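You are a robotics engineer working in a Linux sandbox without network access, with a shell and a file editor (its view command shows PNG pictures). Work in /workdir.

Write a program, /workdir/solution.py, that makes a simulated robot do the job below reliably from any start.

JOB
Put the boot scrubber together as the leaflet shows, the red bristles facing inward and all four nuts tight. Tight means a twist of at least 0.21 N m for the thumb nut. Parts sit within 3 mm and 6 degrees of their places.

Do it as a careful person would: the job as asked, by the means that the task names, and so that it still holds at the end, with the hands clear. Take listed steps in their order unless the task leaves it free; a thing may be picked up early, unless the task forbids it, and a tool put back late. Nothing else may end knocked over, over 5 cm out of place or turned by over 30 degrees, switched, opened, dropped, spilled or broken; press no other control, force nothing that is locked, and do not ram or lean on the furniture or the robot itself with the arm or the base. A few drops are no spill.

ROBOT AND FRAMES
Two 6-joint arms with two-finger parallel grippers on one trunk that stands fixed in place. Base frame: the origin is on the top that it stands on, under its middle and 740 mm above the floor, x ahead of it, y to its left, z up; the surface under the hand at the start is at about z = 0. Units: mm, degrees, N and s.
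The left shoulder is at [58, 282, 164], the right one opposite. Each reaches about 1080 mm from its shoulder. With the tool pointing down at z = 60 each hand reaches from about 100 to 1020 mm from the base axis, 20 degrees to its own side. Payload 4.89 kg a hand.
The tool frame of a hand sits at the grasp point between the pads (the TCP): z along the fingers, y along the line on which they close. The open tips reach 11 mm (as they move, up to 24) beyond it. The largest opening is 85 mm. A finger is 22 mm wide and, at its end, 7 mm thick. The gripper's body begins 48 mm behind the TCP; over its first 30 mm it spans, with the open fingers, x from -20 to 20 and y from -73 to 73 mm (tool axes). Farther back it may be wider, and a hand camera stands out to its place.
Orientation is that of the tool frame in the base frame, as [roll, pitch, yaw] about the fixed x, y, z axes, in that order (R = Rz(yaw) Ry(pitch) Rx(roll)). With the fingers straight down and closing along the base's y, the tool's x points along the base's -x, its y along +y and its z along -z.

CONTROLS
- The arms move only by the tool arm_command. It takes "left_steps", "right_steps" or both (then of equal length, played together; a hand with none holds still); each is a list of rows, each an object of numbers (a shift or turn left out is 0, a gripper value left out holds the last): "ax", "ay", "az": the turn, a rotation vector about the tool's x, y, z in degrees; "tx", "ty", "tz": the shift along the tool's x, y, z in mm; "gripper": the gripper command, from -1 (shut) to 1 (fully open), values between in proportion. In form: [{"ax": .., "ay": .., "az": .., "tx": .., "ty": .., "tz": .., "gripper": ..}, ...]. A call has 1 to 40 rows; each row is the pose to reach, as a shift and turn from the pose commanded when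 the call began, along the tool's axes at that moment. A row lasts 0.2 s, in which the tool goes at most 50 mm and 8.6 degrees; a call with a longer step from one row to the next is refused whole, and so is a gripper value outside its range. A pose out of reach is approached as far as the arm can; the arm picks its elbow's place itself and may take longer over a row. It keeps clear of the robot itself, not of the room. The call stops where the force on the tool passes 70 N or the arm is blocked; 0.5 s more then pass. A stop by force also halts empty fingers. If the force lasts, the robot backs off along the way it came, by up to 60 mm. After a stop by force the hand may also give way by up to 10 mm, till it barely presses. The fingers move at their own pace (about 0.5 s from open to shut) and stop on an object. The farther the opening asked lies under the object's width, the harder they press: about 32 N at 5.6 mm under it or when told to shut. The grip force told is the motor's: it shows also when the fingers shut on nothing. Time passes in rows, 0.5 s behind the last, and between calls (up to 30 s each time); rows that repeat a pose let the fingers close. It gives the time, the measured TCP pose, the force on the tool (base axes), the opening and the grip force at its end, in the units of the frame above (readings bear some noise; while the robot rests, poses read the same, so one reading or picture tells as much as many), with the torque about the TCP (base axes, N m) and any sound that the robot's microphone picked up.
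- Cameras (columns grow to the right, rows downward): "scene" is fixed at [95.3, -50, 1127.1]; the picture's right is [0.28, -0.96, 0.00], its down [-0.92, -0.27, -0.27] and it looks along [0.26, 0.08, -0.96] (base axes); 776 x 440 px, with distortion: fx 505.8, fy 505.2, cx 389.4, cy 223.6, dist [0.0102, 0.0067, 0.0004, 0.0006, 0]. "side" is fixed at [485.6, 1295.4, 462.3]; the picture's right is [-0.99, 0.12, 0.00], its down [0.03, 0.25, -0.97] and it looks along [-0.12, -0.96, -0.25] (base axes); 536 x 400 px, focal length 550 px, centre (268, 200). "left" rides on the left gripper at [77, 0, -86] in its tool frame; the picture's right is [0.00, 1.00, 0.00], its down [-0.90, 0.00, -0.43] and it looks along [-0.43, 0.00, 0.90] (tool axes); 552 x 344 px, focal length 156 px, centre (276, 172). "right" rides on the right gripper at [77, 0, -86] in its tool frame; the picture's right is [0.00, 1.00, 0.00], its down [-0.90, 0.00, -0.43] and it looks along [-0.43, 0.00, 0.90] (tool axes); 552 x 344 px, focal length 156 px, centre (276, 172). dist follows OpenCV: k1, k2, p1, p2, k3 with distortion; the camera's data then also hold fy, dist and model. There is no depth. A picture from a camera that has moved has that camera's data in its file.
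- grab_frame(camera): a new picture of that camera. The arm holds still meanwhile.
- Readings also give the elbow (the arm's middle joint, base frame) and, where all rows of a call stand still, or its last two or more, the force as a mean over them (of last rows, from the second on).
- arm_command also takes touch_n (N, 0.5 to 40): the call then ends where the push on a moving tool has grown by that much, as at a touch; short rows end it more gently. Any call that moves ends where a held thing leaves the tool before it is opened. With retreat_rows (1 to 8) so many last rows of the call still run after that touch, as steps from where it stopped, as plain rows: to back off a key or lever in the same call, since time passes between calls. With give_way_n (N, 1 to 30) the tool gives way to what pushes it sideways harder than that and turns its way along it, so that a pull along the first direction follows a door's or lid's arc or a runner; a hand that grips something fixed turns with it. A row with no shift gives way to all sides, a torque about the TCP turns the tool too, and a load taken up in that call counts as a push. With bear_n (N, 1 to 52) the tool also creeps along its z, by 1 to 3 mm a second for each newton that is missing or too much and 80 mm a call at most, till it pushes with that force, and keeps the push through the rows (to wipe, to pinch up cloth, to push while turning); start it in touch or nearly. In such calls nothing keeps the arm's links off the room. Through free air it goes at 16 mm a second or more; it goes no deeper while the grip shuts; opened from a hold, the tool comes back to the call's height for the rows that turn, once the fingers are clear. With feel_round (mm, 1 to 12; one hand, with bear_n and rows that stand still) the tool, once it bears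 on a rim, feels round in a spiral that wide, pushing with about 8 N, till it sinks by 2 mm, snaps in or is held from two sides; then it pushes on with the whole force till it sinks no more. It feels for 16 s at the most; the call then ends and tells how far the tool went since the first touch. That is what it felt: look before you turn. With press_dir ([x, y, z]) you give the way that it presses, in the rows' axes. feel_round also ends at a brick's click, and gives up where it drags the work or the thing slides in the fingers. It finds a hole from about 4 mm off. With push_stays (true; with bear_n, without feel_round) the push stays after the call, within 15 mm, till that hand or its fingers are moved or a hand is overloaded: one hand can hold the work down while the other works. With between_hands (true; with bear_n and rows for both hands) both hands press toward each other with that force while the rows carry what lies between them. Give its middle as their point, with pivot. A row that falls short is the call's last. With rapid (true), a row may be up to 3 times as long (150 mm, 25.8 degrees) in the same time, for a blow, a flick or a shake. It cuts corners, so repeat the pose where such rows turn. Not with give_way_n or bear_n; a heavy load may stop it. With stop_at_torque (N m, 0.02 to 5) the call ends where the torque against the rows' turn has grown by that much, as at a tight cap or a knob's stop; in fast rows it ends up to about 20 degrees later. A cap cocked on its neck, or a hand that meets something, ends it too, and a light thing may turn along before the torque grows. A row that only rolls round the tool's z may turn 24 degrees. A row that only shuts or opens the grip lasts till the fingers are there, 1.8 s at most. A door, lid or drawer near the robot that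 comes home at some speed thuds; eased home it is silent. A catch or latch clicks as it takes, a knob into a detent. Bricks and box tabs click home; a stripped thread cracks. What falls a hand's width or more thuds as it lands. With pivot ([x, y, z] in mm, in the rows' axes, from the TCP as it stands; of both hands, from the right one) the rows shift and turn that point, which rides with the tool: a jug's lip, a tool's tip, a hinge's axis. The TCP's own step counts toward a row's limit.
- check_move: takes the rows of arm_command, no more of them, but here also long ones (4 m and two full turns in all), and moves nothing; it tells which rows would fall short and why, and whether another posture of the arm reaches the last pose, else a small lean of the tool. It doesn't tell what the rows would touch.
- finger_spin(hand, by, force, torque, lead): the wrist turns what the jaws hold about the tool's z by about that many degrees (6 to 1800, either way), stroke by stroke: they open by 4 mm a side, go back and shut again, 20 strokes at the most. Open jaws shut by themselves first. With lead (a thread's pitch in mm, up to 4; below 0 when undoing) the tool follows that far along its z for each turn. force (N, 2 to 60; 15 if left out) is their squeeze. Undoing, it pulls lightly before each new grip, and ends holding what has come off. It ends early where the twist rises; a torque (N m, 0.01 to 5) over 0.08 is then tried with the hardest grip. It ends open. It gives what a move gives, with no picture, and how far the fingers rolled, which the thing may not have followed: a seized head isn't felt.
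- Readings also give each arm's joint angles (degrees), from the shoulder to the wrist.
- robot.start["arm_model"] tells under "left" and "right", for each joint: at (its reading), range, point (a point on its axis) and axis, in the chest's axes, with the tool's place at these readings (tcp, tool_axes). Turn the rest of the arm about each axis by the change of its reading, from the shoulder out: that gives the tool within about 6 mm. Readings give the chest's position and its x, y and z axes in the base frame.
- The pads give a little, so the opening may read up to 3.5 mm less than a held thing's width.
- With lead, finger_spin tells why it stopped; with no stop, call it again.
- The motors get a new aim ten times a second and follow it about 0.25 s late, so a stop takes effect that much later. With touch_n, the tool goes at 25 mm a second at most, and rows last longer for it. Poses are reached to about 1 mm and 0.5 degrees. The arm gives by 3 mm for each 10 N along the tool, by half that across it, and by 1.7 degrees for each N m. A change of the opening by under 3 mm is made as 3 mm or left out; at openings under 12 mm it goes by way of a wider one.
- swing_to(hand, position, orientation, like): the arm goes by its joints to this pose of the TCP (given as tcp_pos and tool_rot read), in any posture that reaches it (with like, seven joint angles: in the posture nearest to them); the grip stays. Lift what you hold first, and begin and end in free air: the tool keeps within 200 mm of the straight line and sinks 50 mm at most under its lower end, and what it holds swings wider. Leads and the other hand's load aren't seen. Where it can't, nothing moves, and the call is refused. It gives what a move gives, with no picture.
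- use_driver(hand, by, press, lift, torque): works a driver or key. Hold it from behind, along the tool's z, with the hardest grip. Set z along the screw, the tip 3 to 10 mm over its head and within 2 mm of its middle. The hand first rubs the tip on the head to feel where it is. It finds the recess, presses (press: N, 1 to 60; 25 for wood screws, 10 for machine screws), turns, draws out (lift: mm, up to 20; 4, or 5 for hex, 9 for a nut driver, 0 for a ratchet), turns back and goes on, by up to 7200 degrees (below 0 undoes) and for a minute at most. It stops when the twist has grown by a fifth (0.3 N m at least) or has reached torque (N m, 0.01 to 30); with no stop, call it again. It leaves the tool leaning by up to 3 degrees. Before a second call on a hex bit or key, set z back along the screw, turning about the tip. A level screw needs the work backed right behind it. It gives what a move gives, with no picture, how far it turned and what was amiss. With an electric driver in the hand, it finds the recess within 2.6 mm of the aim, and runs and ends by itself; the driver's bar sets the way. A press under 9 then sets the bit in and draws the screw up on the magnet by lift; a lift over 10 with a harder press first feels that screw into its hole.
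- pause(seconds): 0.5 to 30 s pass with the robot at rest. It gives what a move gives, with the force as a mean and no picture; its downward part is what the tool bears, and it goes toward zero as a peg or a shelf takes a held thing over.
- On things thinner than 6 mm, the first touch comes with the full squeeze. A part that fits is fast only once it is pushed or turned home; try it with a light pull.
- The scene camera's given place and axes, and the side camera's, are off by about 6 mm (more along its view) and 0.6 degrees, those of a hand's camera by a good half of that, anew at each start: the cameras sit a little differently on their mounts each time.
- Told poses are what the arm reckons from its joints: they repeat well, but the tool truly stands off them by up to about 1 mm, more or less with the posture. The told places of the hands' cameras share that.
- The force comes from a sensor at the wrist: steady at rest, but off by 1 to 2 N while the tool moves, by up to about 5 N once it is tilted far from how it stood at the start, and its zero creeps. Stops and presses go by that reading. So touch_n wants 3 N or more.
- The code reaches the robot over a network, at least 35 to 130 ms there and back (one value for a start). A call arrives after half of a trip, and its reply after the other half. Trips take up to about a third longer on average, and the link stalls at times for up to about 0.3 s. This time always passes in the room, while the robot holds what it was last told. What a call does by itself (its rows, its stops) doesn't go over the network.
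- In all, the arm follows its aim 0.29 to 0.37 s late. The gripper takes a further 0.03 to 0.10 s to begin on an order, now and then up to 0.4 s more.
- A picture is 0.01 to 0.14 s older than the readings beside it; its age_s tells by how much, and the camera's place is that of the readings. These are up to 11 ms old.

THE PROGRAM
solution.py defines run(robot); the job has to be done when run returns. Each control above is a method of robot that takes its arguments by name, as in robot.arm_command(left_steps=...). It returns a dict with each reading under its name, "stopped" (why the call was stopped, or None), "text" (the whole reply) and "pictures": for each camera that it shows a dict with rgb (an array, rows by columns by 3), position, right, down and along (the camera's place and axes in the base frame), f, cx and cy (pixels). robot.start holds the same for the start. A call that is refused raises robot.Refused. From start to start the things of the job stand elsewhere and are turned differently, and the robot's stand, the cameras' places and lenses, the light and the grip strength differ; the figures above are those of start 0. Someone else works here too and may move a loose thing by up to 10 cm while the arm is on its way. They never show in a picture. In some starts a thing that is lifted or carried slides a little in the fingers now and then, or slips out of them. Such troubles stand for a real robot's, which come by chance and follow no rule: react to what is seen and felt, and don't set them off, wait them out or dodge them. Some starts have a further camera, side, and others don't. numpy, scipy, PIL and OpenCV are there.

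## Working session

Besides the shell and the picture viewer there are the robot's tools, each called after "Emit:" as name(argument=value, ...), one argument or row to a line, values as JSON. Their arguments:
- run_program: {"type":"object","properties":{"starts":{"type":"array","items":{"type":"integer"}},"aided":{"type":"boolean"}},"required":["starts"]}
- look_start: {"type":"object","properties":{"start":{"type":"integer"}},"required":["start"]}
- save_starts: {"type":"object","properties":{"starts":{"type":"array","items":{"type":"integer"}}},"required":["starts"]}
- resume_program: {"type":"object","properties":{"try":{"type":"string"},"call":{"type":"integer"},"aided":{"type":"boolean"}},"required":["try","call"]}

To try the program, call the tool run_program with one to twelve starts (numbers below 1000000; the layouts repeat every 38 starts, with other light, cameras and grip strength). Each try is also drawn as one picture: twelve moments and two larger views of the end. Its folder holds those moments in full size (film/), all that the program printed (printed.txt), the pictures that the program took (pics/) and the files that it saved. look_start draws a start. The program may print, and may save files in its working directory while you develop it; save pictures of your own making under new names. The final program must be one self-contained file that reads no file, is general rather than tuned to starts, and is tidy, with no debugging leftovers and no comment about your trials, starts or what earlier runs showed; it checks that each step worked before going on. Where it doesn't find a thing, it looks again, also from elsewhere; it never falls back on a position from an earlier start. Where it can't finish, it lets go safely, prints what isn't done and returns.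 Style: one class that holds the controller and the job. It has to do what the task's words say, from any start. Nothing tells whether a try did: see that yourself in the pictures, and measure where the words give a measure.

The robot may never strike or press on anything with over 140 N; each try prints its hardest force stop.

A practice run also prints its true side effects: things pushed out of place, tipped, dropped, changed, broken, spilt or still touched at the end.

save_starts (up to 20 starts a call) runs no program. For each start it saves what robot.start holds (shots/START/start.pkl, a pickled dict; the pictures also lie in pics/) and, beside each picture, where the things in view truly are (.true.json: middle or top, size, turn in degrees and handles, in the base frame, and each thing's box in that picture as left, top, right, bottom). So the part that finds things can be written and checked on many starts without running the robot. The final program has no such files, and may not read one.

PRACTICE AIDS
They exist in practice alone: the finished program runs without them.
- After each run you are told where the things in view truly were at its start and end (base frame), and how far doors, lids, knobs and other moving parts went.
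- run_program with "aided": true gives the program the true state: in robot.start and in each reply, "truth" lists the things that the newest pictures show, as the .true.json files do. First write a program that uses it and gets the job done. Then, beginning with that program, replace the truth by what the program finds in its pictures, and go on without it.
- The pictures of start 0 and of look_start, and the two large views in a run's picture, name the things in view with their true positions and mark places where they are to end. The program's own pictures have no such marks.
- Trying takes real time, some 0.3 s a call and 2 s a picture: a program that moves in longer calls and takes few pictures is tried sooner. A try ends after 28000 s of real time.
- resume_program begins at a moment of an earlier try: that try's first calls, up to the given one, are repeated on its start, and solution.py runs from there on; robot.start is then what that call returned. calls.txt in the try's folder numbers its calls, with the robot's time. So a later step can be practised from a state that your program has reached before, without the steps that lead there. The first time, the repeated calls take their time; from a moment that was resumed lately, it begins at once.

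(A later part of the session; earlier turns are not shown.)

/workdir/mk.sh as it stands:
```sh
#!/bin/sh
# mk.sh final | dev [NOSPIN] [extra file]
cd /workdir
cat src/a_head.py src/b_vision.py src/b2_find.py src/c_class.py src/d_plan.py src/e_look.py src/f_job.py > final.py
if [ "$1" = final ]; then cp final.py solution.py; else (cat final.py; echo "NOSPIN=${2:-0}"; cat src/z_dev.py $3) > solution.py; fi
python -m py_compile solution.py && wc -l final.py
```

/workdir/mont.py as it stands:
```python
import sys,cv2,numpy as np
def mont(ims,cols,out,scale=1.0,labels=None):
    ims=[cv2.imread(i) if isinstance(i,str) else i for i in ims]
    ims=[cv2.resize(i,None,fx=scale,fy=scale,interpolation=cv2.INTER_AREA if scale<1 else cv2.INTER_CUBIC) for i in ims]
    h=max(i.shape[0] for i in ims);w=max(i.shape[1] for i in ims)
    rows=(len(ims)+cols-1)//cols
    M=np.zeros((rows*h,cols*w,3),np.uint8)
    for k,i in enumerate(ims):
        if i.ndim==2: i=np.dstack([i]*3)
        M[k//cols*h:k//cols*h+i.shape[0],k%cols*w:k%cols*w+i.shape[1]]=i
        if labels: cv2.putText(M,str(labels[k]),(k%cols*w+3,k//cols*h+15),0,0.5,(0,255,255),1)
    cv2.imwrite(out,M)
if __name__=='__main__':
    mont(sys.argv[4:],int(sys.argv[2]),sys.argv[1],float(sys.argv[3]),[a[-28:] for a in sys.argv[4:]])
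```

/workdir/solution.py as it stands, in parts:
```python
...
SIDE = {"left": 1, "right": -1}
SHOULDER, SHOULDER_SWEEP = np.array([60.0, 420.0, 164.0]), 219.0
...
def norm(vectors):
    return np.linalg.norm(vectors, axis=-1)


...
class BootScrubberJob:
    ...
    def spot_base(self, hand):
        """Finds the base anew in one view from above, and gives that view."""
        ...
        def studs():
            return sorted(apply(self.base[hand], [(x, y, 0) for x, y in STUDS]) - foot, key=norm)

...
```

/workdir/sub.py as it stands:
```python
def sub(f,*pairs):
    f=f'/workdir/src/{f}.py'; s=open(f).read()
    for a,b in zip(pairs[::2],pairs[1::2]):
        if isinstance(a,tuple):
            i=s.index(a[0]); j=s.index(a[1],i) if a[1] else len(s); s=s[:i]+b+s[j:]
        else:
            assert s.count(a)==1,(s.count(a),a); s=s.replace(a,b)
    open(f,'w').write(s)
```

```bash
cd /workdir && python - <<'EOF'
from sub import sub
sub('f_job','''                self.spot_base(hand)
        self.base = dict.fromkeys(SIDE, self.base[hand])
''','''                self.spot_base(hand)
        self.base = dict.fromkeys(SIDE, self.base[hand])
        if norm(studs()[0]) < SHOULDER_SWEEP - 15:
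            raise RuntimeError("the base could not be moved clear of the shoulder")
''')
EOF
./mk.sh final && cp solution.py old/final_b.py && (python -m pyflakes solution.py 2>&1 | head -5); awk 'length>135' solution.py | wc -l; grep -n -E "open\(|truth|pickle|print\(" solution.py; diff old/final_a.py solution.py | grep -c '^[<>]'
```

```text
1502 final.py
python3.13: No module named pyflakes
0
648:def imprint(view, solids):
1297:        load.imprint = imprint(view, placed(MODELS[part.kind], view.tool @ held))
1498:                print(f"Stopped: {trouble}. Not fitted: {missing or 'nothing'}.")
67
```

Emit:
run_program(
  starts=[235,236,237,276,239,240,241,242,243,244,245,246],
)

```text
start 235: the program ran to its end; ended at 1417 s after 595 calls; force stops 0; side effects: none; picture: runs/030_start235/film.png
truly, at the start (base frame, mm): boot scrubber base middle [391.0, -105.0, 57.0], turned -96.0 degrees; sole brush middle [224.0, 153.0, 23.0], turned -10.0 degrees; sole brush middle [388.0, 180.0, 23.0], turned -90.0 degrees; sole brush middle [206.0, 323.0, 23.0], turned -74.0 degrees; mud plate middle [573.0, 139.0, 32.0], turned -59.0 degrees; side brush middle [403.0, -296.0, 18.0], turned -91.0 degrees; side brush middle [417.0, -382.0, 18.0], turned -99.0 degrees; spacer sleeve middle [290.0, 226.0, 23.0], turned 30.0 degrees; spacer sleeve middle [274.0, 346.0, 23.0], turned -119.0 degrees; spacer sleeve middle [476.0, 397.0, 23.0], turned -114.0 degrees; spacer sleeve middle [484.0, 273.0, 23.0], turned 127.0 degrees; thumb nut middle [157.0, -189.0, 10.0], turned -109.0 degrees; thumb nut middle [253.0, -390.0, 10.0], turned -7.0 degrees; thumb nut middle [304.0, -509.0, 10.0], turned 9.0 degrees; thumb nut middle [426.0, -497.0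, 10.0], turned 124.0 degrees; leaflet middle [636.0, -195.0, 133.0], turned -91.0 degrees
truly, at the end (base frame, mm): boot scrubber base middle [390.0, -106.0, 57.0], turned -96.0 degrees; sole brush middle [469.0, -114.0, 39.0], turned 84.0 degrees; sole brush middle [353.0, -101.0, 39.0], turned -96.0 degrees; sole brush middle [411.0, -107.0, 39.0], turned -96.0 degrees; mud plate middle [305.0, -97.0, 42.0], turned -96.0 degrees; side brush middle [420.0, -20.0, 80.0], turned -96.0 degrees; side brush middle [401.0, -195.0, 80.0], turned 84.0 degrees; spacer sleeve middle [479.0, -14.0, 39.0], turned 16.0 degrees; spacer sleeve middle [363.0, -2.0, 39.0], turned -117.0 degrees; spacer sleeve middle [342.0, -202.0, 39.0], turned -120.0 degrees; spacer sleeve middle [457.0, -214.0, 39.0], turned 119.0 degrees; thumb nut middle [479.0, -15.0, 107.0], turned -103.0 degrees; thumb nut middle [364.0, -2.0, 107.0], turned -33.0 degrees; thumb nut middle [458.0, -213.0, 107.0], turned 57.0 degrees; thumb nut middle [342.0, -201.0, 107.0], turned 97.0 degrees

start 236: the program ran to its end; ended at 1353 s after 699 calls; force stops 0; side effects: none; picture: runs/030_start236/film.png
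truly, at the start (base frame, mm): boot scrubber base middle [276.0, 6.0, 57.0], turned -94.0 degrees; sole brush middle [194.0, 199.0, 23.0], turned -5.0 degrees; sole brush middle [284.0, 425.0, 23.0], turned 3.0 degrees; sole brush middle [275.0, 284.0, 23.0], turned 23.0 degrees; mud plate middle [391.0, 283.0, 32.0], turned -90.0 degrees; side brush middle [56.0, -248.0, 18.0], turned 88.0 degrees; side brush middle [242.0, -247.0, 18.0], turned -70.0 degrees; spacer sleeve middle [470.0, 178.0, 23.0], turned -75.0 degrees; spacer sleeve middle [504.0, 353.0, 23.0], turned -164.0 degrees; spacer sleeve middle [30.0, 161.0, 23.0], turned -128.0 degrees; spacer sleeve middle [507.0, 278.0, 23.0], turned 79.0 degrees; thumb nut middle [181.0, -344.0, 10.0], turned -101.0 degrees; thumb nut middle [58.0, -106.0, 10.0], turned 68.0 degrees; thumb nut middle [310.0, -400.0, 10.0], turned -80.0 degrees; thumb nut middle [380.0, -303.0, 10.0], turned 151.0 degrees; leaflet middle [535.0, -163.0, 133.0], turned -89.0 degrees
truly, at the end (base frame, mm): boot scrubber base middle [276.0, 6.0, 57.0], turned -94.0 degrees; sole brush middle [238.0, 9.0, 39.0], turned 86.0 degrees; sole brush middle [296.0, 4.0, 39.0], turned 85.0 degrees; sole brush middle [354.0, 0.0, 39.0], turned 86.0 degrees; mud plate middle [191.0, 13.0, 42.0], turned -94.0 degrees; side brush middle [303.0, 92.0, 80.0], turned -94.0 degrees; side brush middle [289.0, -83.0, 80.0], turned 86.0 degrees; spacer sleeve middle [231.0, -91.0, 39.0], turned -88.0 degrees; spacer sleeve middle [362.0, 100.0, 39.0], turned -178.0 degrees; spacer sleeve middle [246.0, 109.0, 39.0], turned -132.0 degrees; spacer sleeve middle [347.0, -100.0, 39.0], turned 76.0 degrees; thumb nut middle [246.0, 109.0, 107.0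], turned -6.0 degrees; thumb nut middle [230.0, -91.0, 107.0], turned 51.0 degrees; thumb nut middle [361.0, 100.0, 107.0], turned -105.0 degrees; thumb nut middle [346.0, -100.0, 107.0], turned 133.0 degrees

start 237: the program ran to its end; ended at 1473 s after 712 calls; force stops 0; side effects: none; picture: runs/030_start237/film.png
truly, at the start (base frame, mm): boot scrubber base middle [230.0, 1.0, 57.0], turned 13.0 degrees; sole brush middle [166.0, 200.0, 23.0], turned -20.0 degrees; sole brush middle [514.0, 394.0, 23.0], turned -168.0 degrees; sole brush middle [316.0, 223.0, 23.0], turned -97.0 degrees; mud plate middle [390.0, 235.0, 32.0], turned -90.0 degrees; side brush middle [315.0, -193.0, 18.0], turned -91.0 degrees; side brush middle [328.0, -281.0, 18.0], turned -79.0 degrees; spacer sleeve middle [177.0, 419.0, 23.0], turned 58.0 degrees; spacer sleeve middle [243.0, 291.0, 23.0], turned -70.0 degrees; spacer sleeve middle [276.0, 384.0, 23.0], turned 84.0 degrees; spacer sleeve middle [483.0, 304.0, 23.0], turned 178.0 degrees; thumb nut middle [139.0, -207.0, 10.0], turned -155.0 degrees; thumb nut middle [229.0, -425.0, 10.0], turned 129.0 degrees; thumb nut middle [458.0, -342.0, 10.0], turned 13.0 degrees; thumb nut middle [77.0, -195.0, 10.0], turned 89.0 degrees; leaflet middle [535.0, -51.0, 133.0], turned -87.0 degrees
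truly, at the end (base frame, mm): boot scrubber base middle [230.0, 1.0, 57.0], turned 13.0 degrees; sole brush middle [225.0, 21.0, 39.0], turned 14.0 degrees; sole brush middle [211.0, 77.0, 39.0], turned -166.0 degrees; sole brush middle [238.0, -36.0, 39.0], turned -166.0 degrees; mud plate middle [249.0, -82.0, 42.0], turned -167.0 degrees; side brush middle [311.0, 41.0, 80.0], turned -167.0 degrees; side brush middle [139.0, 1.0, 80.0], turned 13.0 degrees; spacer sleeve middle [335.0, -12.0, 39.0], turned 51.0 degrees; spacer sleeve middle [114.0, 54.0, 39.0], turned -84.0 degrees; spacer sleeve middle [140.0, -58.0, 39.0], turned 97.0 degrees; spacer sleeve middle [308.0, 101.0, 39.0], turned -173.0 degrees; thumb nut middle [114.0, 54.0, 107.0], turned -175.0 degrees; thumb nut middle [141.0, -59.0, 107.0], turned 104.0 degrees; thumb nut middle [335.0, -12.0, 107.0], turned -8.0 degrees; thumb nut middle [309.0, 100.0, 107.0], turned 72.0 degrees

start 276: the program ran to its end; ended at 1432 s after 623 calls; force stops 0; side effects: none; picture: runs/030_start276/film.png
truly, at the start (base frame, mm): boot scrubber base middle [190.0, 154.0, 57.0], turned -96.0 degrees; sole brush middle [155.0, 578.0, 23.0], turned -55.0 degrees; sole brush middle [357.0, 592.0, 23.0], turned 131.0 degrees; sole brush middle [286.0, 426.0, 23.0], turned 94.0 degrees; mud plate middle [456.0, 435.0, 32.0], turned -67.0 degrees; side brush middle [416.0, 25.0, 18.0], turned -86.0 degrees; side brush middle [438.0, -64.0, 18.0], turned 99.0 degrees; spacer sleeve middle [493.0, 615.0, 23.0], turned 126.0 degrees; spacer sleeve middle [362.0, 495.0, 23.0], turned -153.0 degrees; spacer sleeve middle [537.0, 470.0, 23.0], turned 21.0 degrees; spacer sleeve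 middle [421.0, 296.0, 23.0], turned 5.0 degrees; thumb nut middle [110.0, -78.0, 10.0], turned -124.0 degrees; thumb nut middle [313.0, -50.0, 10.0], turned 125.0 degrees; thumb nut middle [253.0, -52.0, 10.0], turned 5.0 degrees; thumb nut middle [367.0, -203.0, 10.0], turned 160.0 degrees; leaflet middle [647.0, 121.0, 133.0], turned -91.0 degrees
truly, at the end (base frame, mm): boot scrubber base middle [208.0, 125.0, 57.0], turned -96.0 degrees; sole brush middle [229.0, 123.0, 39.0], turned -96.0 degrees; sole brush middle [286.0, 116.0, 39.0], turned 84.0 degrees; sole brush middle [172.0, 129.0, 39.0], turned 84.0 degrees; mud plate middle [124.0, 134.0, 42.0], turned -96.0 degrees; side brush middle [219.0, 37.0, 80.0], turned 84.0 degrees; side brush middle [239.0, 210.0, 80.0], turned -96.0 degrees; spacer sleeve middle [298.0, 216.0, 39.0], turned 118.0 degrees; spacer sleeve middle [277.0, 18.0, 39.0], turned -163.0 degrees; spacer sleeve middle [160.0, 30.0, 39.0], turned 14.0 degrees; spacer sleeve middle [182.0, 228.0, 39.0], turned 14.0 degrees; thumb nut middle [297.0, 216.0, 107.0], turned -151.0 degrees; thumb nut middle [160.0, 30.0, 107.0], turned 99.0 degrees; thumb nut middle [276.0, 17.0, 107.0], turned -10.0 degrees; thumb nut middle [182.0, 228.0, 107.0], turned 135.0 degrees

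start 239: the program ran to its end; ended at 1417 s after 657 calls; force stops 0; side effects: none; picture: runs/030_start239/film.png
truly, at the start (base frame, mm): boot scrubber base middle [342.0, -40.0, 57.0], turned -92.0 degrees; sole brush middle [221.0, 398.0, 23.0], turned 39.0 degrees; sole brush middle [111.0, 49.0, 23.0], turned -92.0 degrees; sole brush middle [321.0, 234.0, 23.0], turned -86.0 degrees; mud plate middle [440.0, 215.0, 32.0], turned -102.0 degrees; side brush middle [369.0, -242.0, 18.0], turned 80.0 degrees; side brush middle [345.0, -363.0, 18.0], turned -92.0 degrees; spacer sleeve middle [375.0, 234.0, 23.0], turned 167.0 degrees; spacer sleeve middle [537.0, 214.0, 23.0], turned -34.0 degrees; spacer sleeve middle [386.0, 357.0, 23.0], turned 36.0 degrees; spacer sleeve middle [171.0, 205.0, 23.0], turned 174.0 degrees; thumb nut middle [117.0, -171.0, 10.0], turned 55.0 degrees; thumb nut middle [106.0, -235.0, 10.0], turned 43.0 degrees; thumb nut middle [261.0, -462.0, 10.0], turned -21.0 degrees; thumb nut middle [221.0, -330.0, 10.0], turned -57.0 degrees; slotted holder middle [440.0, 215.0, 12.0], turned -102.0 degrees
truly, at the end (base frame, mm): boot scrubber base middle [341.0, -40.0, 57.0], turned -92.0 degrees; sole brush middle [361.0, -41.0, 39.0], turned 88.0 degrees; sole brush middle [419.0, -43.0, 39.0], turned -92.0 degrees; sole brush middle [304.0, -38.0, 39.0], turned -93.0 degrees; mud plate middle [256.0, -36.0, 42.0], turned -92.0 degrees; side brush middle [364.0, 47.0, 80.0], turned -92.0 degrees; side brush middle [358.0, -128.0, 80.0], turned 88.0 degrees; spacer sleeve middle [416.0, -144.0, 39.0], turned 164.0 degrees; spacer sleeve middle [423.0, 57.0, 39.0], turned -40.0 degrees; spacer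 sleeve middle [300.0, -138.0, 39.0], turned 22.0 degrees; spacer sleeve middle [307.0, 61.0, 39.0], turned 170.0 degrees; thumb nut middle [300.0, -139.0, 107.0], turned 110.0 degrees; thumb nut middle [416.0, -143.0, 107.0], turned 50.0 degrees; thumb nut middle [423.0, 57.0, 107.0], turned -50.0 degrees; thumb nut middle [307.0, 61.0, 107.0], turned -79.0 degrees

start 240: the program ran to its end; ended at 1440 s after 658 calls; force stops 0; side effects: none; picture: runs/030_start240/film.png
truly, at the start (base frame, mm): boot scrubber base middle [356.0, -21.0, 57.0], turned -87.0 degrees; sole brush middle [213.0, 263.0, 23.0], turned -100.0 degrees; sole brush middle [565.0, 334.0, 23.0], turned -77.0 degrees; sole brush middle [366.0, 197.0, 23.0], turned 22.0 degrees; mud plate middle [490.0, 247.0, 32.0], turned -89.0 degrees; side brush middle [430.0, -198.0, 18.0], turned -90.0 degrees; side brush middle [421.0, -280.0, 18.0], turned -93.0 degrees; spacer sleeve middle [344.0, 310.0, 23.0], turned -166.0 degrees; spacer sleeve middle [378.0, 420.0, 23.0], turned -26.0 degrees; spacer sleeve middle [430.0, 318.0, 23.0], turned -125.0 degrees; spacer sleeve middle [239.0, 432.0, 23.0], turned 95.0 degrees; thumb nut middle [396.0, -397.0, 10.0], turned 24.0 degrees; thumb nut middle [281.0, -230.0, 10.0], turned 0.0 degrees; thumb nut middle [158.0, -297.0, 10.0], turned 61.0 degrees; thumb nut middle [191.0, -83.0, 10.0], turned 36.0 degrees; leaflet middle [623.0, -174.0, 133.0], turned -90.0 degrees
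truly, at the end (base frame, mm): boot scrubber base middle [355.0, -21.0, 57.0], turned -88.0 degrees; sole brush middle [376.0, -20.0, 39.0], turned -87.0 degrees; sole brush middle [318.0, -23.0, 39.0], turned -87.0 degrees; sole brush middle [434.0, -18.0, 39.0], turned 92.0 degrees; mud plate middle [270.0, -25.0, 42.0], turned -88.0 degrees; side brush middle [373.0, 68.0, 80.0], turned -88.0 degrees; side brush middle [380.0, -108.0, 80.0], turned 92.0 degrees; spacer sleeve middle [322.0, -123.0, 39.0], turned -155.0 degrees; spacer sleeve middle [438.0, -118.0, 39.0], turned -24.0 degrees; spacer sleeve middle [429.0, 81.0, 39.0], turned -123.0 degrees; spacer sleeve middle [314.0, 77.0, 39.0], turned 9.0 degrees; thumb nut middle [430.0, 82.0, 107.0], turned 24.0 degrees; thumb nut middle [322.0, -123.0, 107.0], turned -25.0 degrees; thumb nut middle [314.0, 77.0, 107.0], turned 155.0 degrees; thumb nut middle [438.0, -118.0, 107.0], turned 9.0 degrees

start 241: the program ran to its end; ended at 1538 s after 779 calls; force stops 0; side effects: none; picture: runs/030_start241/film.png
truly, at the start (base frame, mm): boot scrubber base middle [388.0, -11.0, 57.0], turned -92.0 degrees; sole brush middle [208.0, 279.0, 23.0], turned 148.0 degrees; sole brush middle [332.0, 239.0, 23.0], turned -82.0 degrees; sole brush middle [428.0, 243.0, 23.0], turned 74.0 degrees; mud plate middle [504.0, 245.0, 32.0], turned -87.0 degrees; side brush middle [387.0, -223.0, 18.0], turned -92.0 degrees; side brush middle [443.0, -330.0, 18.0], turned 92.0 degrees; spacer sleeve middle [257.0, 396.0, 23.0], turned -58.0 degrees; spacer sleeve middle [192.0, 447.0, 23.0], turned 90.0 degrees; spacer sleeve middle [375.0, 364.0, 23.0], turned 61.0 degrees; spacer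 sleeve middle [330.0, 426.0, 23.0], turned 8.0 degrees; thumb nut middle [366.0, -447.0, 10.0], turned 166.0 degrees; thumb nut middle [501.0, -401.0, 10.0], turned -55.0 degrees; thumb nut middle [308.0, -292.0, 10.0], turned 43.0 degrees; thumb nut middle [80.0, -151.0, 10.0], turned 118.0 degrees; leaflet middle [649.0, -88.0, 133.0], turned -89.0 degrees
truly, at the end (base frame, mm): boot scrubber base middle [387.0, -12.0, 57.0], turned -92.0 degrees; sole brush middle [407.0, -12.0, 39.0], turned 88.0 degrees; sole brush middle [349.0, -10.0, 39.0], turned -92.0 degrees; sole brush middle [466.0, -14.0, 39.0], turned 88.0 degrees; mud plate middle [302.0, -8.0, 42.0], turned -92.0 degrees; side brush middle [404.0, -100.0, 80.0], turned 88.0 degrees; side brush middle [411.0, 75.0, 80.0], turned -92.0 degrees; spacer sleeve middle [470.0, 85.0, 39.0], turned -69.0 degrees; spacer sleeve middle [353.0, 90.0, 39.0], turned 88.0 degrees; spacer sleeve middle [462.0, -115.0, 39.0], turned 64.0 degrees; spacer sleeve middle [345.0, -110.0, 39.0], turned 20.0 degrees; thumb nut middle [346.0, -110.0, 107.0], turned 134.0 degrees; thumb nut middle [462.0, -115.0, 107.0], turned -75.0 degrees; thumb nut middle [469.0, 85.0, 107.0], turned 21.0 degrees; thumb nut middle [353.0, 90.0, 107.0], turned 97.0 degrees

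start 242: the program ran to its end; ended at 1362 s after 595 calls; force stops 0; side effects: none; picture: runs/030_start242/film.png
truly, at the start (base frame, mm): boot scrubber base middle [395.0, 90.0, 57.0], turned -90.0 degrees; sole brush middle [182.0, 279.0, 23.0], turned -92.0 degrees; sole brush middle [296.0, 302.0, 23.0], turned -70.0 degrees; sole brush middle [407.0, 329.0, 23.0], turned -120.0 degrees; mud plate middle [497.0, 341.0, 32.0], turned -89.0 degrees; side brush middle [492.0, -170.0, 18.0], turned -45.0 degrees; side brush middle [418.0, -395.0, 18.0], turned 91.0 degrees; spacer sleeve middle [445.0, 439.0, 23.0], turned 12.0 degrees; spacer sleeve middle [395.0, 456.0, 23.0], turned -176.0 degrees; spacer sleeve middle [512.0, 453.0, 23.0], turned 119.0 degrees; spacer sleeve middle [338.0, 514.0, 23.0], turned -62.0 degrees; thumb nut middle [118.0, -150.0, 10.0], turned -83.0 degrees; thumb nut middle [376.0, -285.0, 10.0], turned 95.0 degrees; thumb nut middle [157.0, -269.0, 10.0], turned -59.0 degrees; thumb nut middle [537.0, -324.0, 10.0], turned 31.0 degrees; leaflet middle [636.0, 138.0, 133.0], turned -91.0 degrees
truly, at the end (base frame, mm): boot scrubber base middle [394.0, 89.0, 57.0], turned -90.0 degrees; sole brush middle [414.0, 89.0, 39.0], turned -90.0 degrees; sole brush middle [357.0, 89.0, 39.0], turned -90.0 degrees; sole brush middle [473.0, 89.0, 39.0], turned -90.0 degrees; mud plate middle [309.0, 90.0, 42.0], turned -91.0 degrees; side brush middle [416.0, 177.0, 80.0], turned -90.0 degrees; side brush middle [413.0, 1.0, 80.0], turned 90.0 degrees; spacer sleeve middle [358.0, 190.0, 39.0], turned 6.0 degrees; spacer sleeve middle [355.0, -10.0, 39.0], turned 136.0 degrees; spacer sleeve middle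 [474.0, 189.0, 39.0], turned 114.0 degrees; spacer sleeve middle [472.0, -11.0, 39.0], turned -52.0 degrees; thumb nut middle [473.0, 188.0, 107.0], turned -103.0 degrees; thumb nut middle [472.0, -11.0, 107.0], turned 82.0 degrees; thumb nut middle [357.0, 189.0, 107.0], turned -76.0 degrees; thumb nut middle [356.0, -11.0, 107.0], turned 18.0 degrees

start 243: the program ran to its end; ended at 1518 s after 642 calls; force stops 0; side effects: none; picture: runs/030_start243/film.png
truly, at the start (base frame, mm): boot scrubber base middle [245.0, 22.0, 57.0], turned 169.0 degrees; sole brush middle [98.0, 251.0, 23.0], turned 67.0 degrees; sole brush middle [338.0, 464.0, 23.0], turned -122.0 degrees; sole brush middle [294.0, 302.0, 23.0], turned -136.0 degrees; mud plate middle [421.0, 291.0, 32.0], turned -90.0 degrees; side brush middle [376.0, -197.0, 18.0], turned -85.0 degrees; side brush middle [334.0, -319.0, 18.0], turned -106.0 degrees; spacer sleeve middle [189.0, 188.0, 23.0], turned -103.0 degrees; spacer sleeve middle [594.0, 174.0, 23.0], turned 130.0 degrees; spacer sleeve middle [543.0, 348.0, 23.0], turned 163.0 degrees; spacer sleeve middle [485.0, 317.0, 23.0], turned -35.0 degrees; thumb nut middle [176.0, -478.0, 10.0], turned 47.0 degrees; thumb nut middle [154.0, -168.0, 10.0], turned -118.0 degrees; thumb nut middle [445.0, -421.0, 10.0], turned -161.0 degrees; thumb nut middle [193.0, -356.0, 10.0], turned 32.0 degrees; leaflet middle [576.0, -80.0, 133.0], turned -91.0 degrees
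truly, at the end (base frame, mm): boot scrubber base middle [245.0, 21.0, 57.0], turned 169.0 degrees; sole brush middle [240.0, 1.0, 39.0], turned -11.0 degrees; sole brush middle [230.0, -56.0, 39.0], turned 169.0 degrees; sole brush middle [252.0, 57.0, 39.0], turned 169.0 degrees; mud plate middle [261.0, 105.0, 42.0], turned 169.0 degrees; side brush middle [327.0, -15.0, 80.0], turned 169.0 degrees; side brush middle [155.0, 18.0, 80.0], turned -11.0 degrees; spacer sleeve middle [329.0, -75.0, 39.0], turned -98.0 degrees; spacer sleeve middle [351.0, 38.0, 39.0], turned 131.0 degrees; spacer sleeve middle [132.0, -38.0, 39.0], turned 166.0 degrees; spacer sleeve middle [154.0, 76.0, 39.0], turned -32.0 degrees; thumb nut middle [350.0, 39.0, 107.0], turned 29.0 degrees; thumb nut middle [132.0, -37.0, 107.0], turned -137.0 degrees; thumb nut middle [154.0, 77.0, 107.0], turned -87.0 degrees; thumb nut middle [328.0, -75.0, 107.0], turned 13.0 degrees

start 244: the program ran to its end; ended at 1357 s after 648 calls; force stops 0; side effects: none; picture: runs/030_start244/film.png
truly, at the start (base frame, mm): boot scrubber base middle [308.0, 20.0, 57.0], turned -90.0 degrees; sole brush middle [91.0, 195.0, 23.0], turned -124.0 degrees; sole brush middle [504.0, 450.0, 23.0], turned 22.0 degrees; sole brush middle [347.0, 274.0, 23.0], turned -96.0 degrees; mud plate middle [440.0, 280.0, 32.0], turned -101.0 degrees; side brush middle [380.0, -148.0, 18.0], turned -90.0 degrees; side brush middle [322.0, -288.0, 18.0], turned 11.0 degrees; spacer sleeve middle [255.0, 223.0, 23.0], turned -103.0 degrees; spacer sleeve middle [302.0, 375.0, 23.0], turned 50.0 degrees; spacer sleeve middle [588.0, 224.0, 23.0], turned -76.0 degrees; spacer sleeve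 middle [290.0, 518.0, 23.0], turned 14.0 degrees; thumb nut middle [224.0, -242.0, 10.0], turned -92.0 degrees; thumb nut middle [205.0, -295.0, 10.0], turned 172.0 degrees; thumb nut middle [153.0, -118.0, 10.0], turned -77.0 degrees; thumb nut middle [450.0, -444.0, 10.0], turned 53.0 degrees; leaflet middle [594.0, -61.0, 133.0], turned -88.0 degrees
truly, at the end (base frame, mm): boot scrubber base middle [307.0, 20.0, 57.0], turned -90.0 degrees; sole brush middle [328.0, 19.0, 39.0], turned -90.0 degrees; sole brush middle [269.0, 19.0, 39.0], turned 90.0 degrees; sole brush middle [386.0, 19.0, 39.0], turned -90.0 degrees; mud plate middle [222.0, 21.0, 42.0], turned -90.0 degrees; side brush middle [328.0, 108.0, 80.0], turned -90.0 degrees; side brush middle [326.0, -68.0, 80.0], turned 90.0 degrees; spacer sleeve middle [269.0, -80.0, 39.0], turned -104.0 degrees; spacer sleeve middle [386.0, 119.0, 39.0], turned 52.0 degrees; spacer sleeve middle [269.0, 120.0, 39.0], turned -77.0 degrees; spacer sleeve middle [386.0, -80.0, 39.0], turned 7.0 degrees; thumb nut middle [386.0, 120.0, 107.0], turned -130.0 degrees; thumb nut middle [270.0, 120.0, 107.0], turned 151.0 degrees; thumb nut middle [385.0, -80.0, 107.0], turned -97.0 degrees; thumb nut middle [269.0, -80.0, 107.0], turned 26.0 degrees

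start 245: the program ran to its end; ended at 1406 s after 679 calls; force stops 0; side effects: none; picture: runs/030_start245/film.png
truly, at the start (base frame, mm): boot scrubber base middle [328.0, 48.0, 57.0], turned -92.0 degrees; sole brush middle [186.0, 313.0, 23.0], turned -124.0 degrees; sole brush middle [305.0, 314.0, 23.0], turned -104.0 degrees; sole brush middle [378.0, 275.0, 23.0], turned -86.0 degrees; mud plate middle [440.0, 304.0, 32.0], turned -90.0 degrees; side brush middle [274.0, -138.0, 18.0], turned -101.0 degrees; side brush middle [278.0, -257.0, 18.0], turned -78.0 degrees; spacer sleeve middle [411.0, 547.0, 23.0], turned 59.0 degrees; spacer sleeve middle [248.0, 461.0, 23.0], turned 92.0 degrees; spacer sleeve middle [295.0, 452.0, 23.0], turned 112.0 degrees; spacer sleeve middle [536.0, 252.0, 23.0], turned 162.0 degrees; thumb nut middle [126.0, 80.0, 10.0], turned 133.0 degrees; thumb nut middle [307.0, -390.0, 10.0], turned 90.0 degrees; thumb nut middle [88.0, -304.0, 10.0], turned 131.0 degrees; thumb nut middle [359.0, -421.0, 10.0], turned 6.0 degrees; leaflet middle [588.0, -22.0, 133.0], turned -94.0 degrees
truly, at the end (base frame, mm): boot scrubber base middle [327.0, 48.0, 57.0], turned -92.0 degrees; sole brush middle [348.0, 48.0, 39.0], turned 88.0 degrees; sole brush middle [406.0, 45.0, 39.0], turned -92.0 degrees; sole brush middle [290.0, 50.0, 39.0], turned -93.0 degrees; mud plate middle [242.0, 51.0, 42.0], turned -92.0 degrees; side brush middle [352.0, 135.0, 80.0], turned -92.0 degrees; side brush middle [344.0, -40.0, 80.0], turned 88.0 degrees; spacer sleeve middle [285.0, -51.0, 39.0], turned 60.0 degrees; spacer sleeve middle [294.0, 150.0, 39.0], turned 91.0 degrees; spacer sleeve middle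 [410.0, 145.0, 39.0], turned 110.0 degrees; spacer sleeve middle [402.0, -55.0, 39.0], turned 159.0 degrees; thumb nut middle [402.0, -55.0, 107.0], turned 110.0 degrees; thumb nut middle [410.0, 145.0, 107.0], turned 70.0 degrees; thumb nut middle [294.0, 150.0, 107.0], turned 113.0 degrees; thumb nut middle [286.0, -50.0, 107.0], turned -20.0 degrees

start 246: the program ran to its end; ended at 1471 s after 665 calls; force stops 0; side effects: none; picture: runs/030_start246/film.png
truly, at the start (base frame, mm): boot scrubber base middle [282.0, -32.0, 57.0], turned 1.0 degrees; sole brush middle [213.0, 375.0, 23.0], turned 80.0 degrees; sole brush middle [274.0, 209.0, 23.0], turned 89.0 degrees; sole brush middle [330.0, 433.0, 23.0], turned -98.0 degrees; mud plate middle [344.0, 213.0, 32.0], turned -80.0 degrees; side brush middle [332.0, -193.0, 18.0], turned -92.0 degrees; side brush middle [222.0, -305.0, 18.0], turned -106.0 degrees; spacer sleeve middle [111.0, 23.0, 23.0], turned 70.0 degrees; spacer sleeve middle [27.0, 236.0, 23.0], turned -167.0 degrees; spacer sleeve middle [212.0, 265.0, 23.0], turned 46.0 degrees; spacer sleeve middle [442.0, 253.0, 23.0], turned -175.0 degrees; thumb nut middle [1.0, -97.0, 10.0], turned 43.0 degrees; thumb nut middle [505.0, -396.0, 10.0], turned 10.0 degrees; thumb nut middle [364.0, -310.0, 10.0], turned 48.0 degrees; thumb nut middle [255.0, -450.0, 10.0], turned 80.0 degrees; leaflet middle [553.0, -98.0, 133.0], turned -90.0 degrees
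truly, at the end (base frame, mm): boot scrubber base middle [280.0, -32.0, 57.0], turned 0.0 degrees; sole brush middle [280.0, -12.0, 39.0], turned 0.0 degrees; sole brush middle [281.0, -70.0, 39.0], turned 0.0 degrees; sole brush middle [280.0, 47.0, 39.0], turned -180.0 degrees; mud plate middle [281.0, -118.0, 42.0], turned 0.0 degrees; side brush middle [368.0, -12.0, 80.0], turned -180.0 degrees; side brush middle [192.0, -12.0, 80.0], turned 0.0 degrees; spacer sleeve middle [380.0, 46.0, 39.0], turned 70.0 degrees; spacer sleeve middle [181.0, 46.0, 39.0], turned 38.0 degrees; spacer sleeve middle [380.0, -70.0, 39.0], turned -179.0 degrees; thumb nut middle [380.0, 46.0, 107.0], turned 26.0 degrees; thumb nut middle [180.0, 46.0, 107.0], turned -15.0 degrees; thumb nut middle [380.0, -70.0, 107.0], turned 24.0 degrees; thumb nut middle [180.0, -70.0, 107.0], turned 60.0 degrees
```

```bash
cd /workdir && wc -c runs/030_*/printed.txt | tail -1; cmp solution.py old/final_b.py && echo same; for d in runs/030_*; do echo -n "$(basename $d):spins=$(grep -c finger_spin $d/calls.txt),pics=$(grep -c grab_frame $d/calls.txt) "; done; echo; cat runs/030_*/calls.txt | awk '{$1=$2=$3=""; print}' | sort | uniq -c | sort -rn | head; python - <<'EOF'
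import glob,cv2,re
from mont import mont
ds=sorted(glob.glob('runs/030_*'))
mont([cv2.imread(d+'/film.png')[620:980,60:580] for d in ds],4,'v/a.png',0.9,[d[-3:] for d in ds])
EOF
```

```text
0 total
same
030_start235:spins=12,pics=98 030_start236:spins=11,pics=102 030_start237:spins=11,pics=111 030_start239:spins=12,pics=107 030_start240:spins=12,pics=106 030_start241:spins=11,pics=124 030_start242:spins=12,pics=98 030_start243:spins=12,pics=104 030_start244:spins=11,pics=98 030_start245:spins=10,pics=110 030_start246:spins=11,pics=109 030_start276:spins=11,pics=100 
   3952    arm_command
   1365    pause
   1267    grab_frame
   1232    check_move
    136    finger_spin
```

View /workdir/v/a.png

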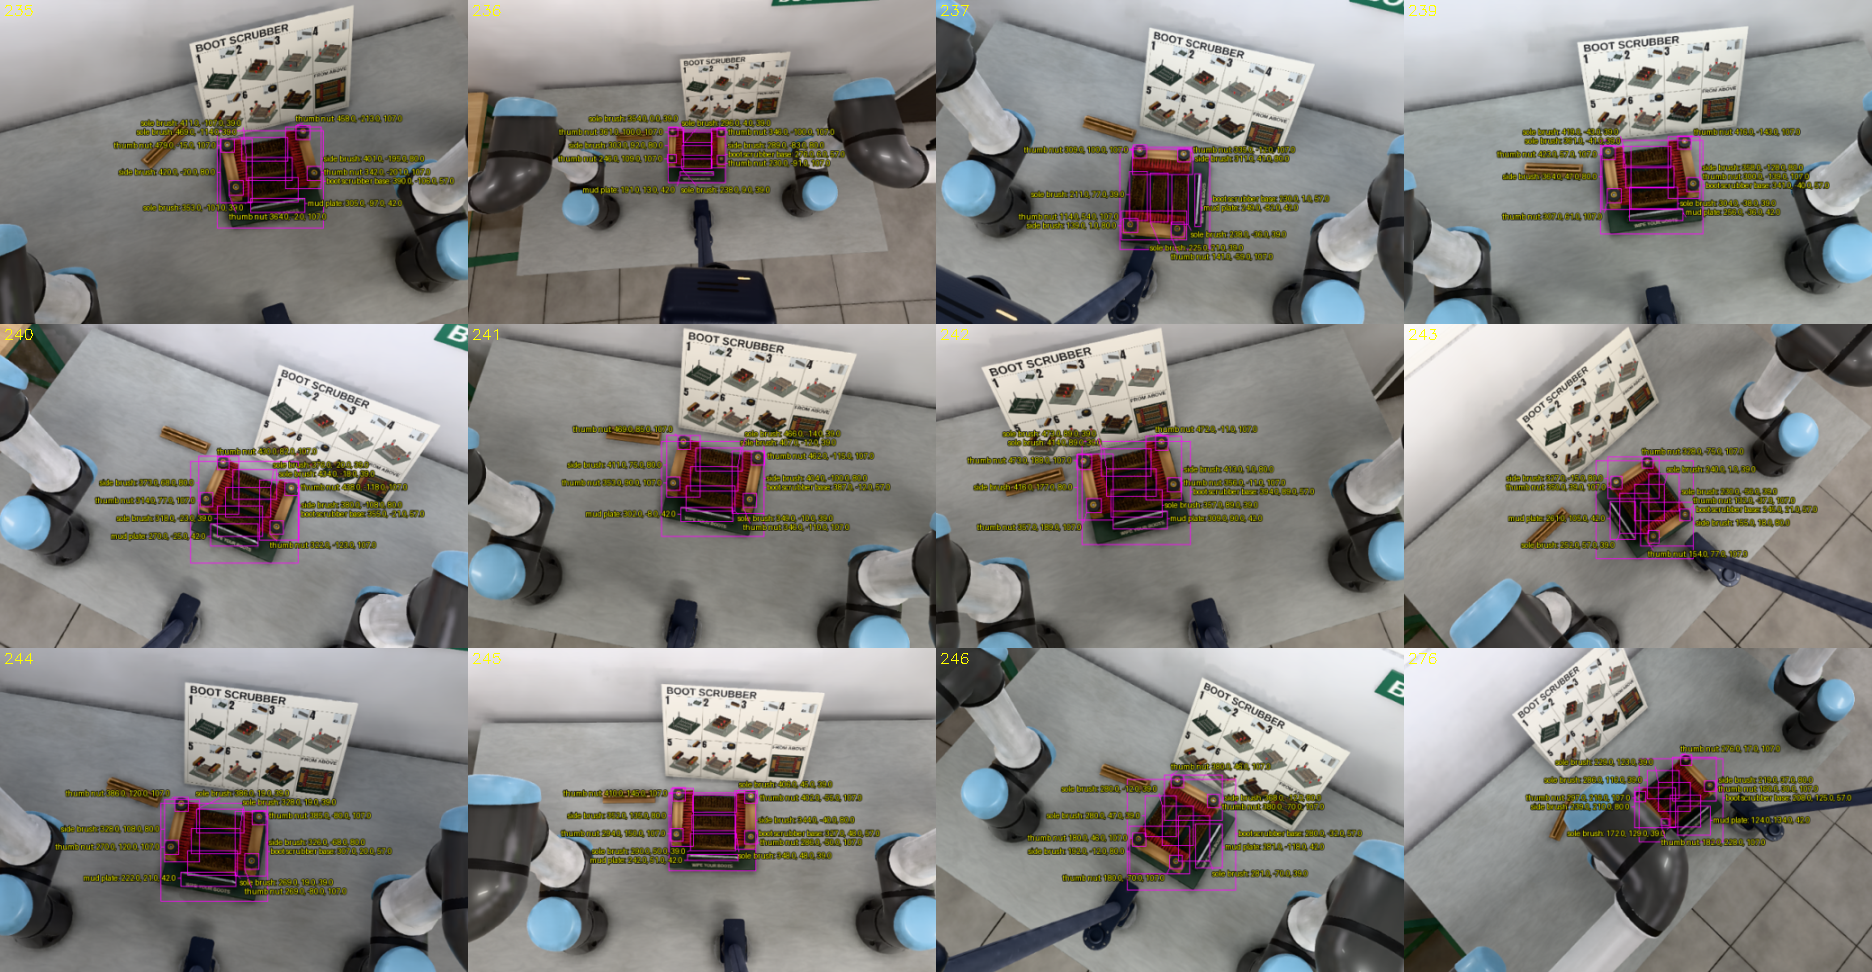

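```bash
cd /workdir && cmp solution.py old/final_b.py && echo same && python3 -m py_compile solution.py && wc -l solution.py && grep -nE "open\(|pickle|truth|imwrite|np\.load|np\.save" solution.py; grep -nE "^class |^def " solution.py
```

```text
same
1502 solution.py
52:def frame(x=0.0, y=0.0, z=0.0, yaw=0.0, pitch=0.0, roll=0.0):
59:def apply(pose, points):
63:def yaw_of(pose):
67:def wrap(angle, period=360.0):
71:def norm(vectors):
75:def unit(vectors):
79:def tool_axes(states):
84:def tool_frame(states):
91:def state_of(tools):
96:def tilt_of(pose):
100:def apart(one, other):
105:def other_hand(hand):
109:def mirrored(states, hand):
114:def raised(state, by):
118:def backed(states, by):
125:def tip_reach(opening):
130:def hand_balls(opening):
141:def load_balls(load):
151:def carried(states, balls):
156:def lowest(states, balls):
160:def holding_states(pose, held, step):
167:def segment_distance(points, start, end):
173:def sampled(waypoints, step, turn):
182:def effort(waypoints):
187:def arm_links(hand, states):
237:def box(material, length, width, bottom, top, x=0.0, y=0.0, is_round=False, pitch=0.0):
242:def rod(material, diameter, bottom, top, x=0.0, y=0.0):
265:def placed(solids, pose):
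269:def arm_solids(hand, state):
280:def nudged(pose, change):
287:def camera_of(view):
291:def project(view, points):
296:def corners_of(solids):
300:def window_of(view, solids, margin):
306:def cast(view, solids, window=np.s_[0:, 0:]):
331:def blurred(image, sigma):
335:def grown(mask, by):
340:def make_view(picture, mount, tool, opening, body, scene):
378:def painted(faces, seen, zone, sigma, leeway=1.0):
390:def compare(view, solids, scene, sigma):
410:def in_sight(view, solids):
416:def likeness(view, solids, scene, noise=NOISE, sheen=0.0):
434:def align(views, model, pose, freedoms, scene=(), sigmas=(3, 2, 1.4, 1, 1, 1), mount=None):
469:def sliding(pose, turning=True):
475:def resting(kind, period, width=0, tip=0.0, pitch=0, roll=0, releases=(), extra=(), glint=0.0, **leeway):
512:def upright(kind, pose):
516:def grasp_states(part, leans=(0,), slides=(0,), lift=0):
526:def middle_of(part):
530:def outline_of(part):
534:def floor_of(part):
539:def lies_level(part):
543:def solids_of(things):
547:def stencils(rest, ground):
563:def sample(view, image, points):
569:def guesses(view, new, rest, middle, radius, floor, count):
589:def on_bench(points):
593:def judged(view, rest, pose, scene):
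601:def find_things(view, rests, scene, middle, radius, floors=(0.0,), count=6):
611:def merged(view, known, found):
624:def find_leaflet(views):
648:def imprint(view, solids):
658:def detail(view):
662:def slip(view, before, is_round):
677:class BootScrubberJob:
1501:def run(robot):
```

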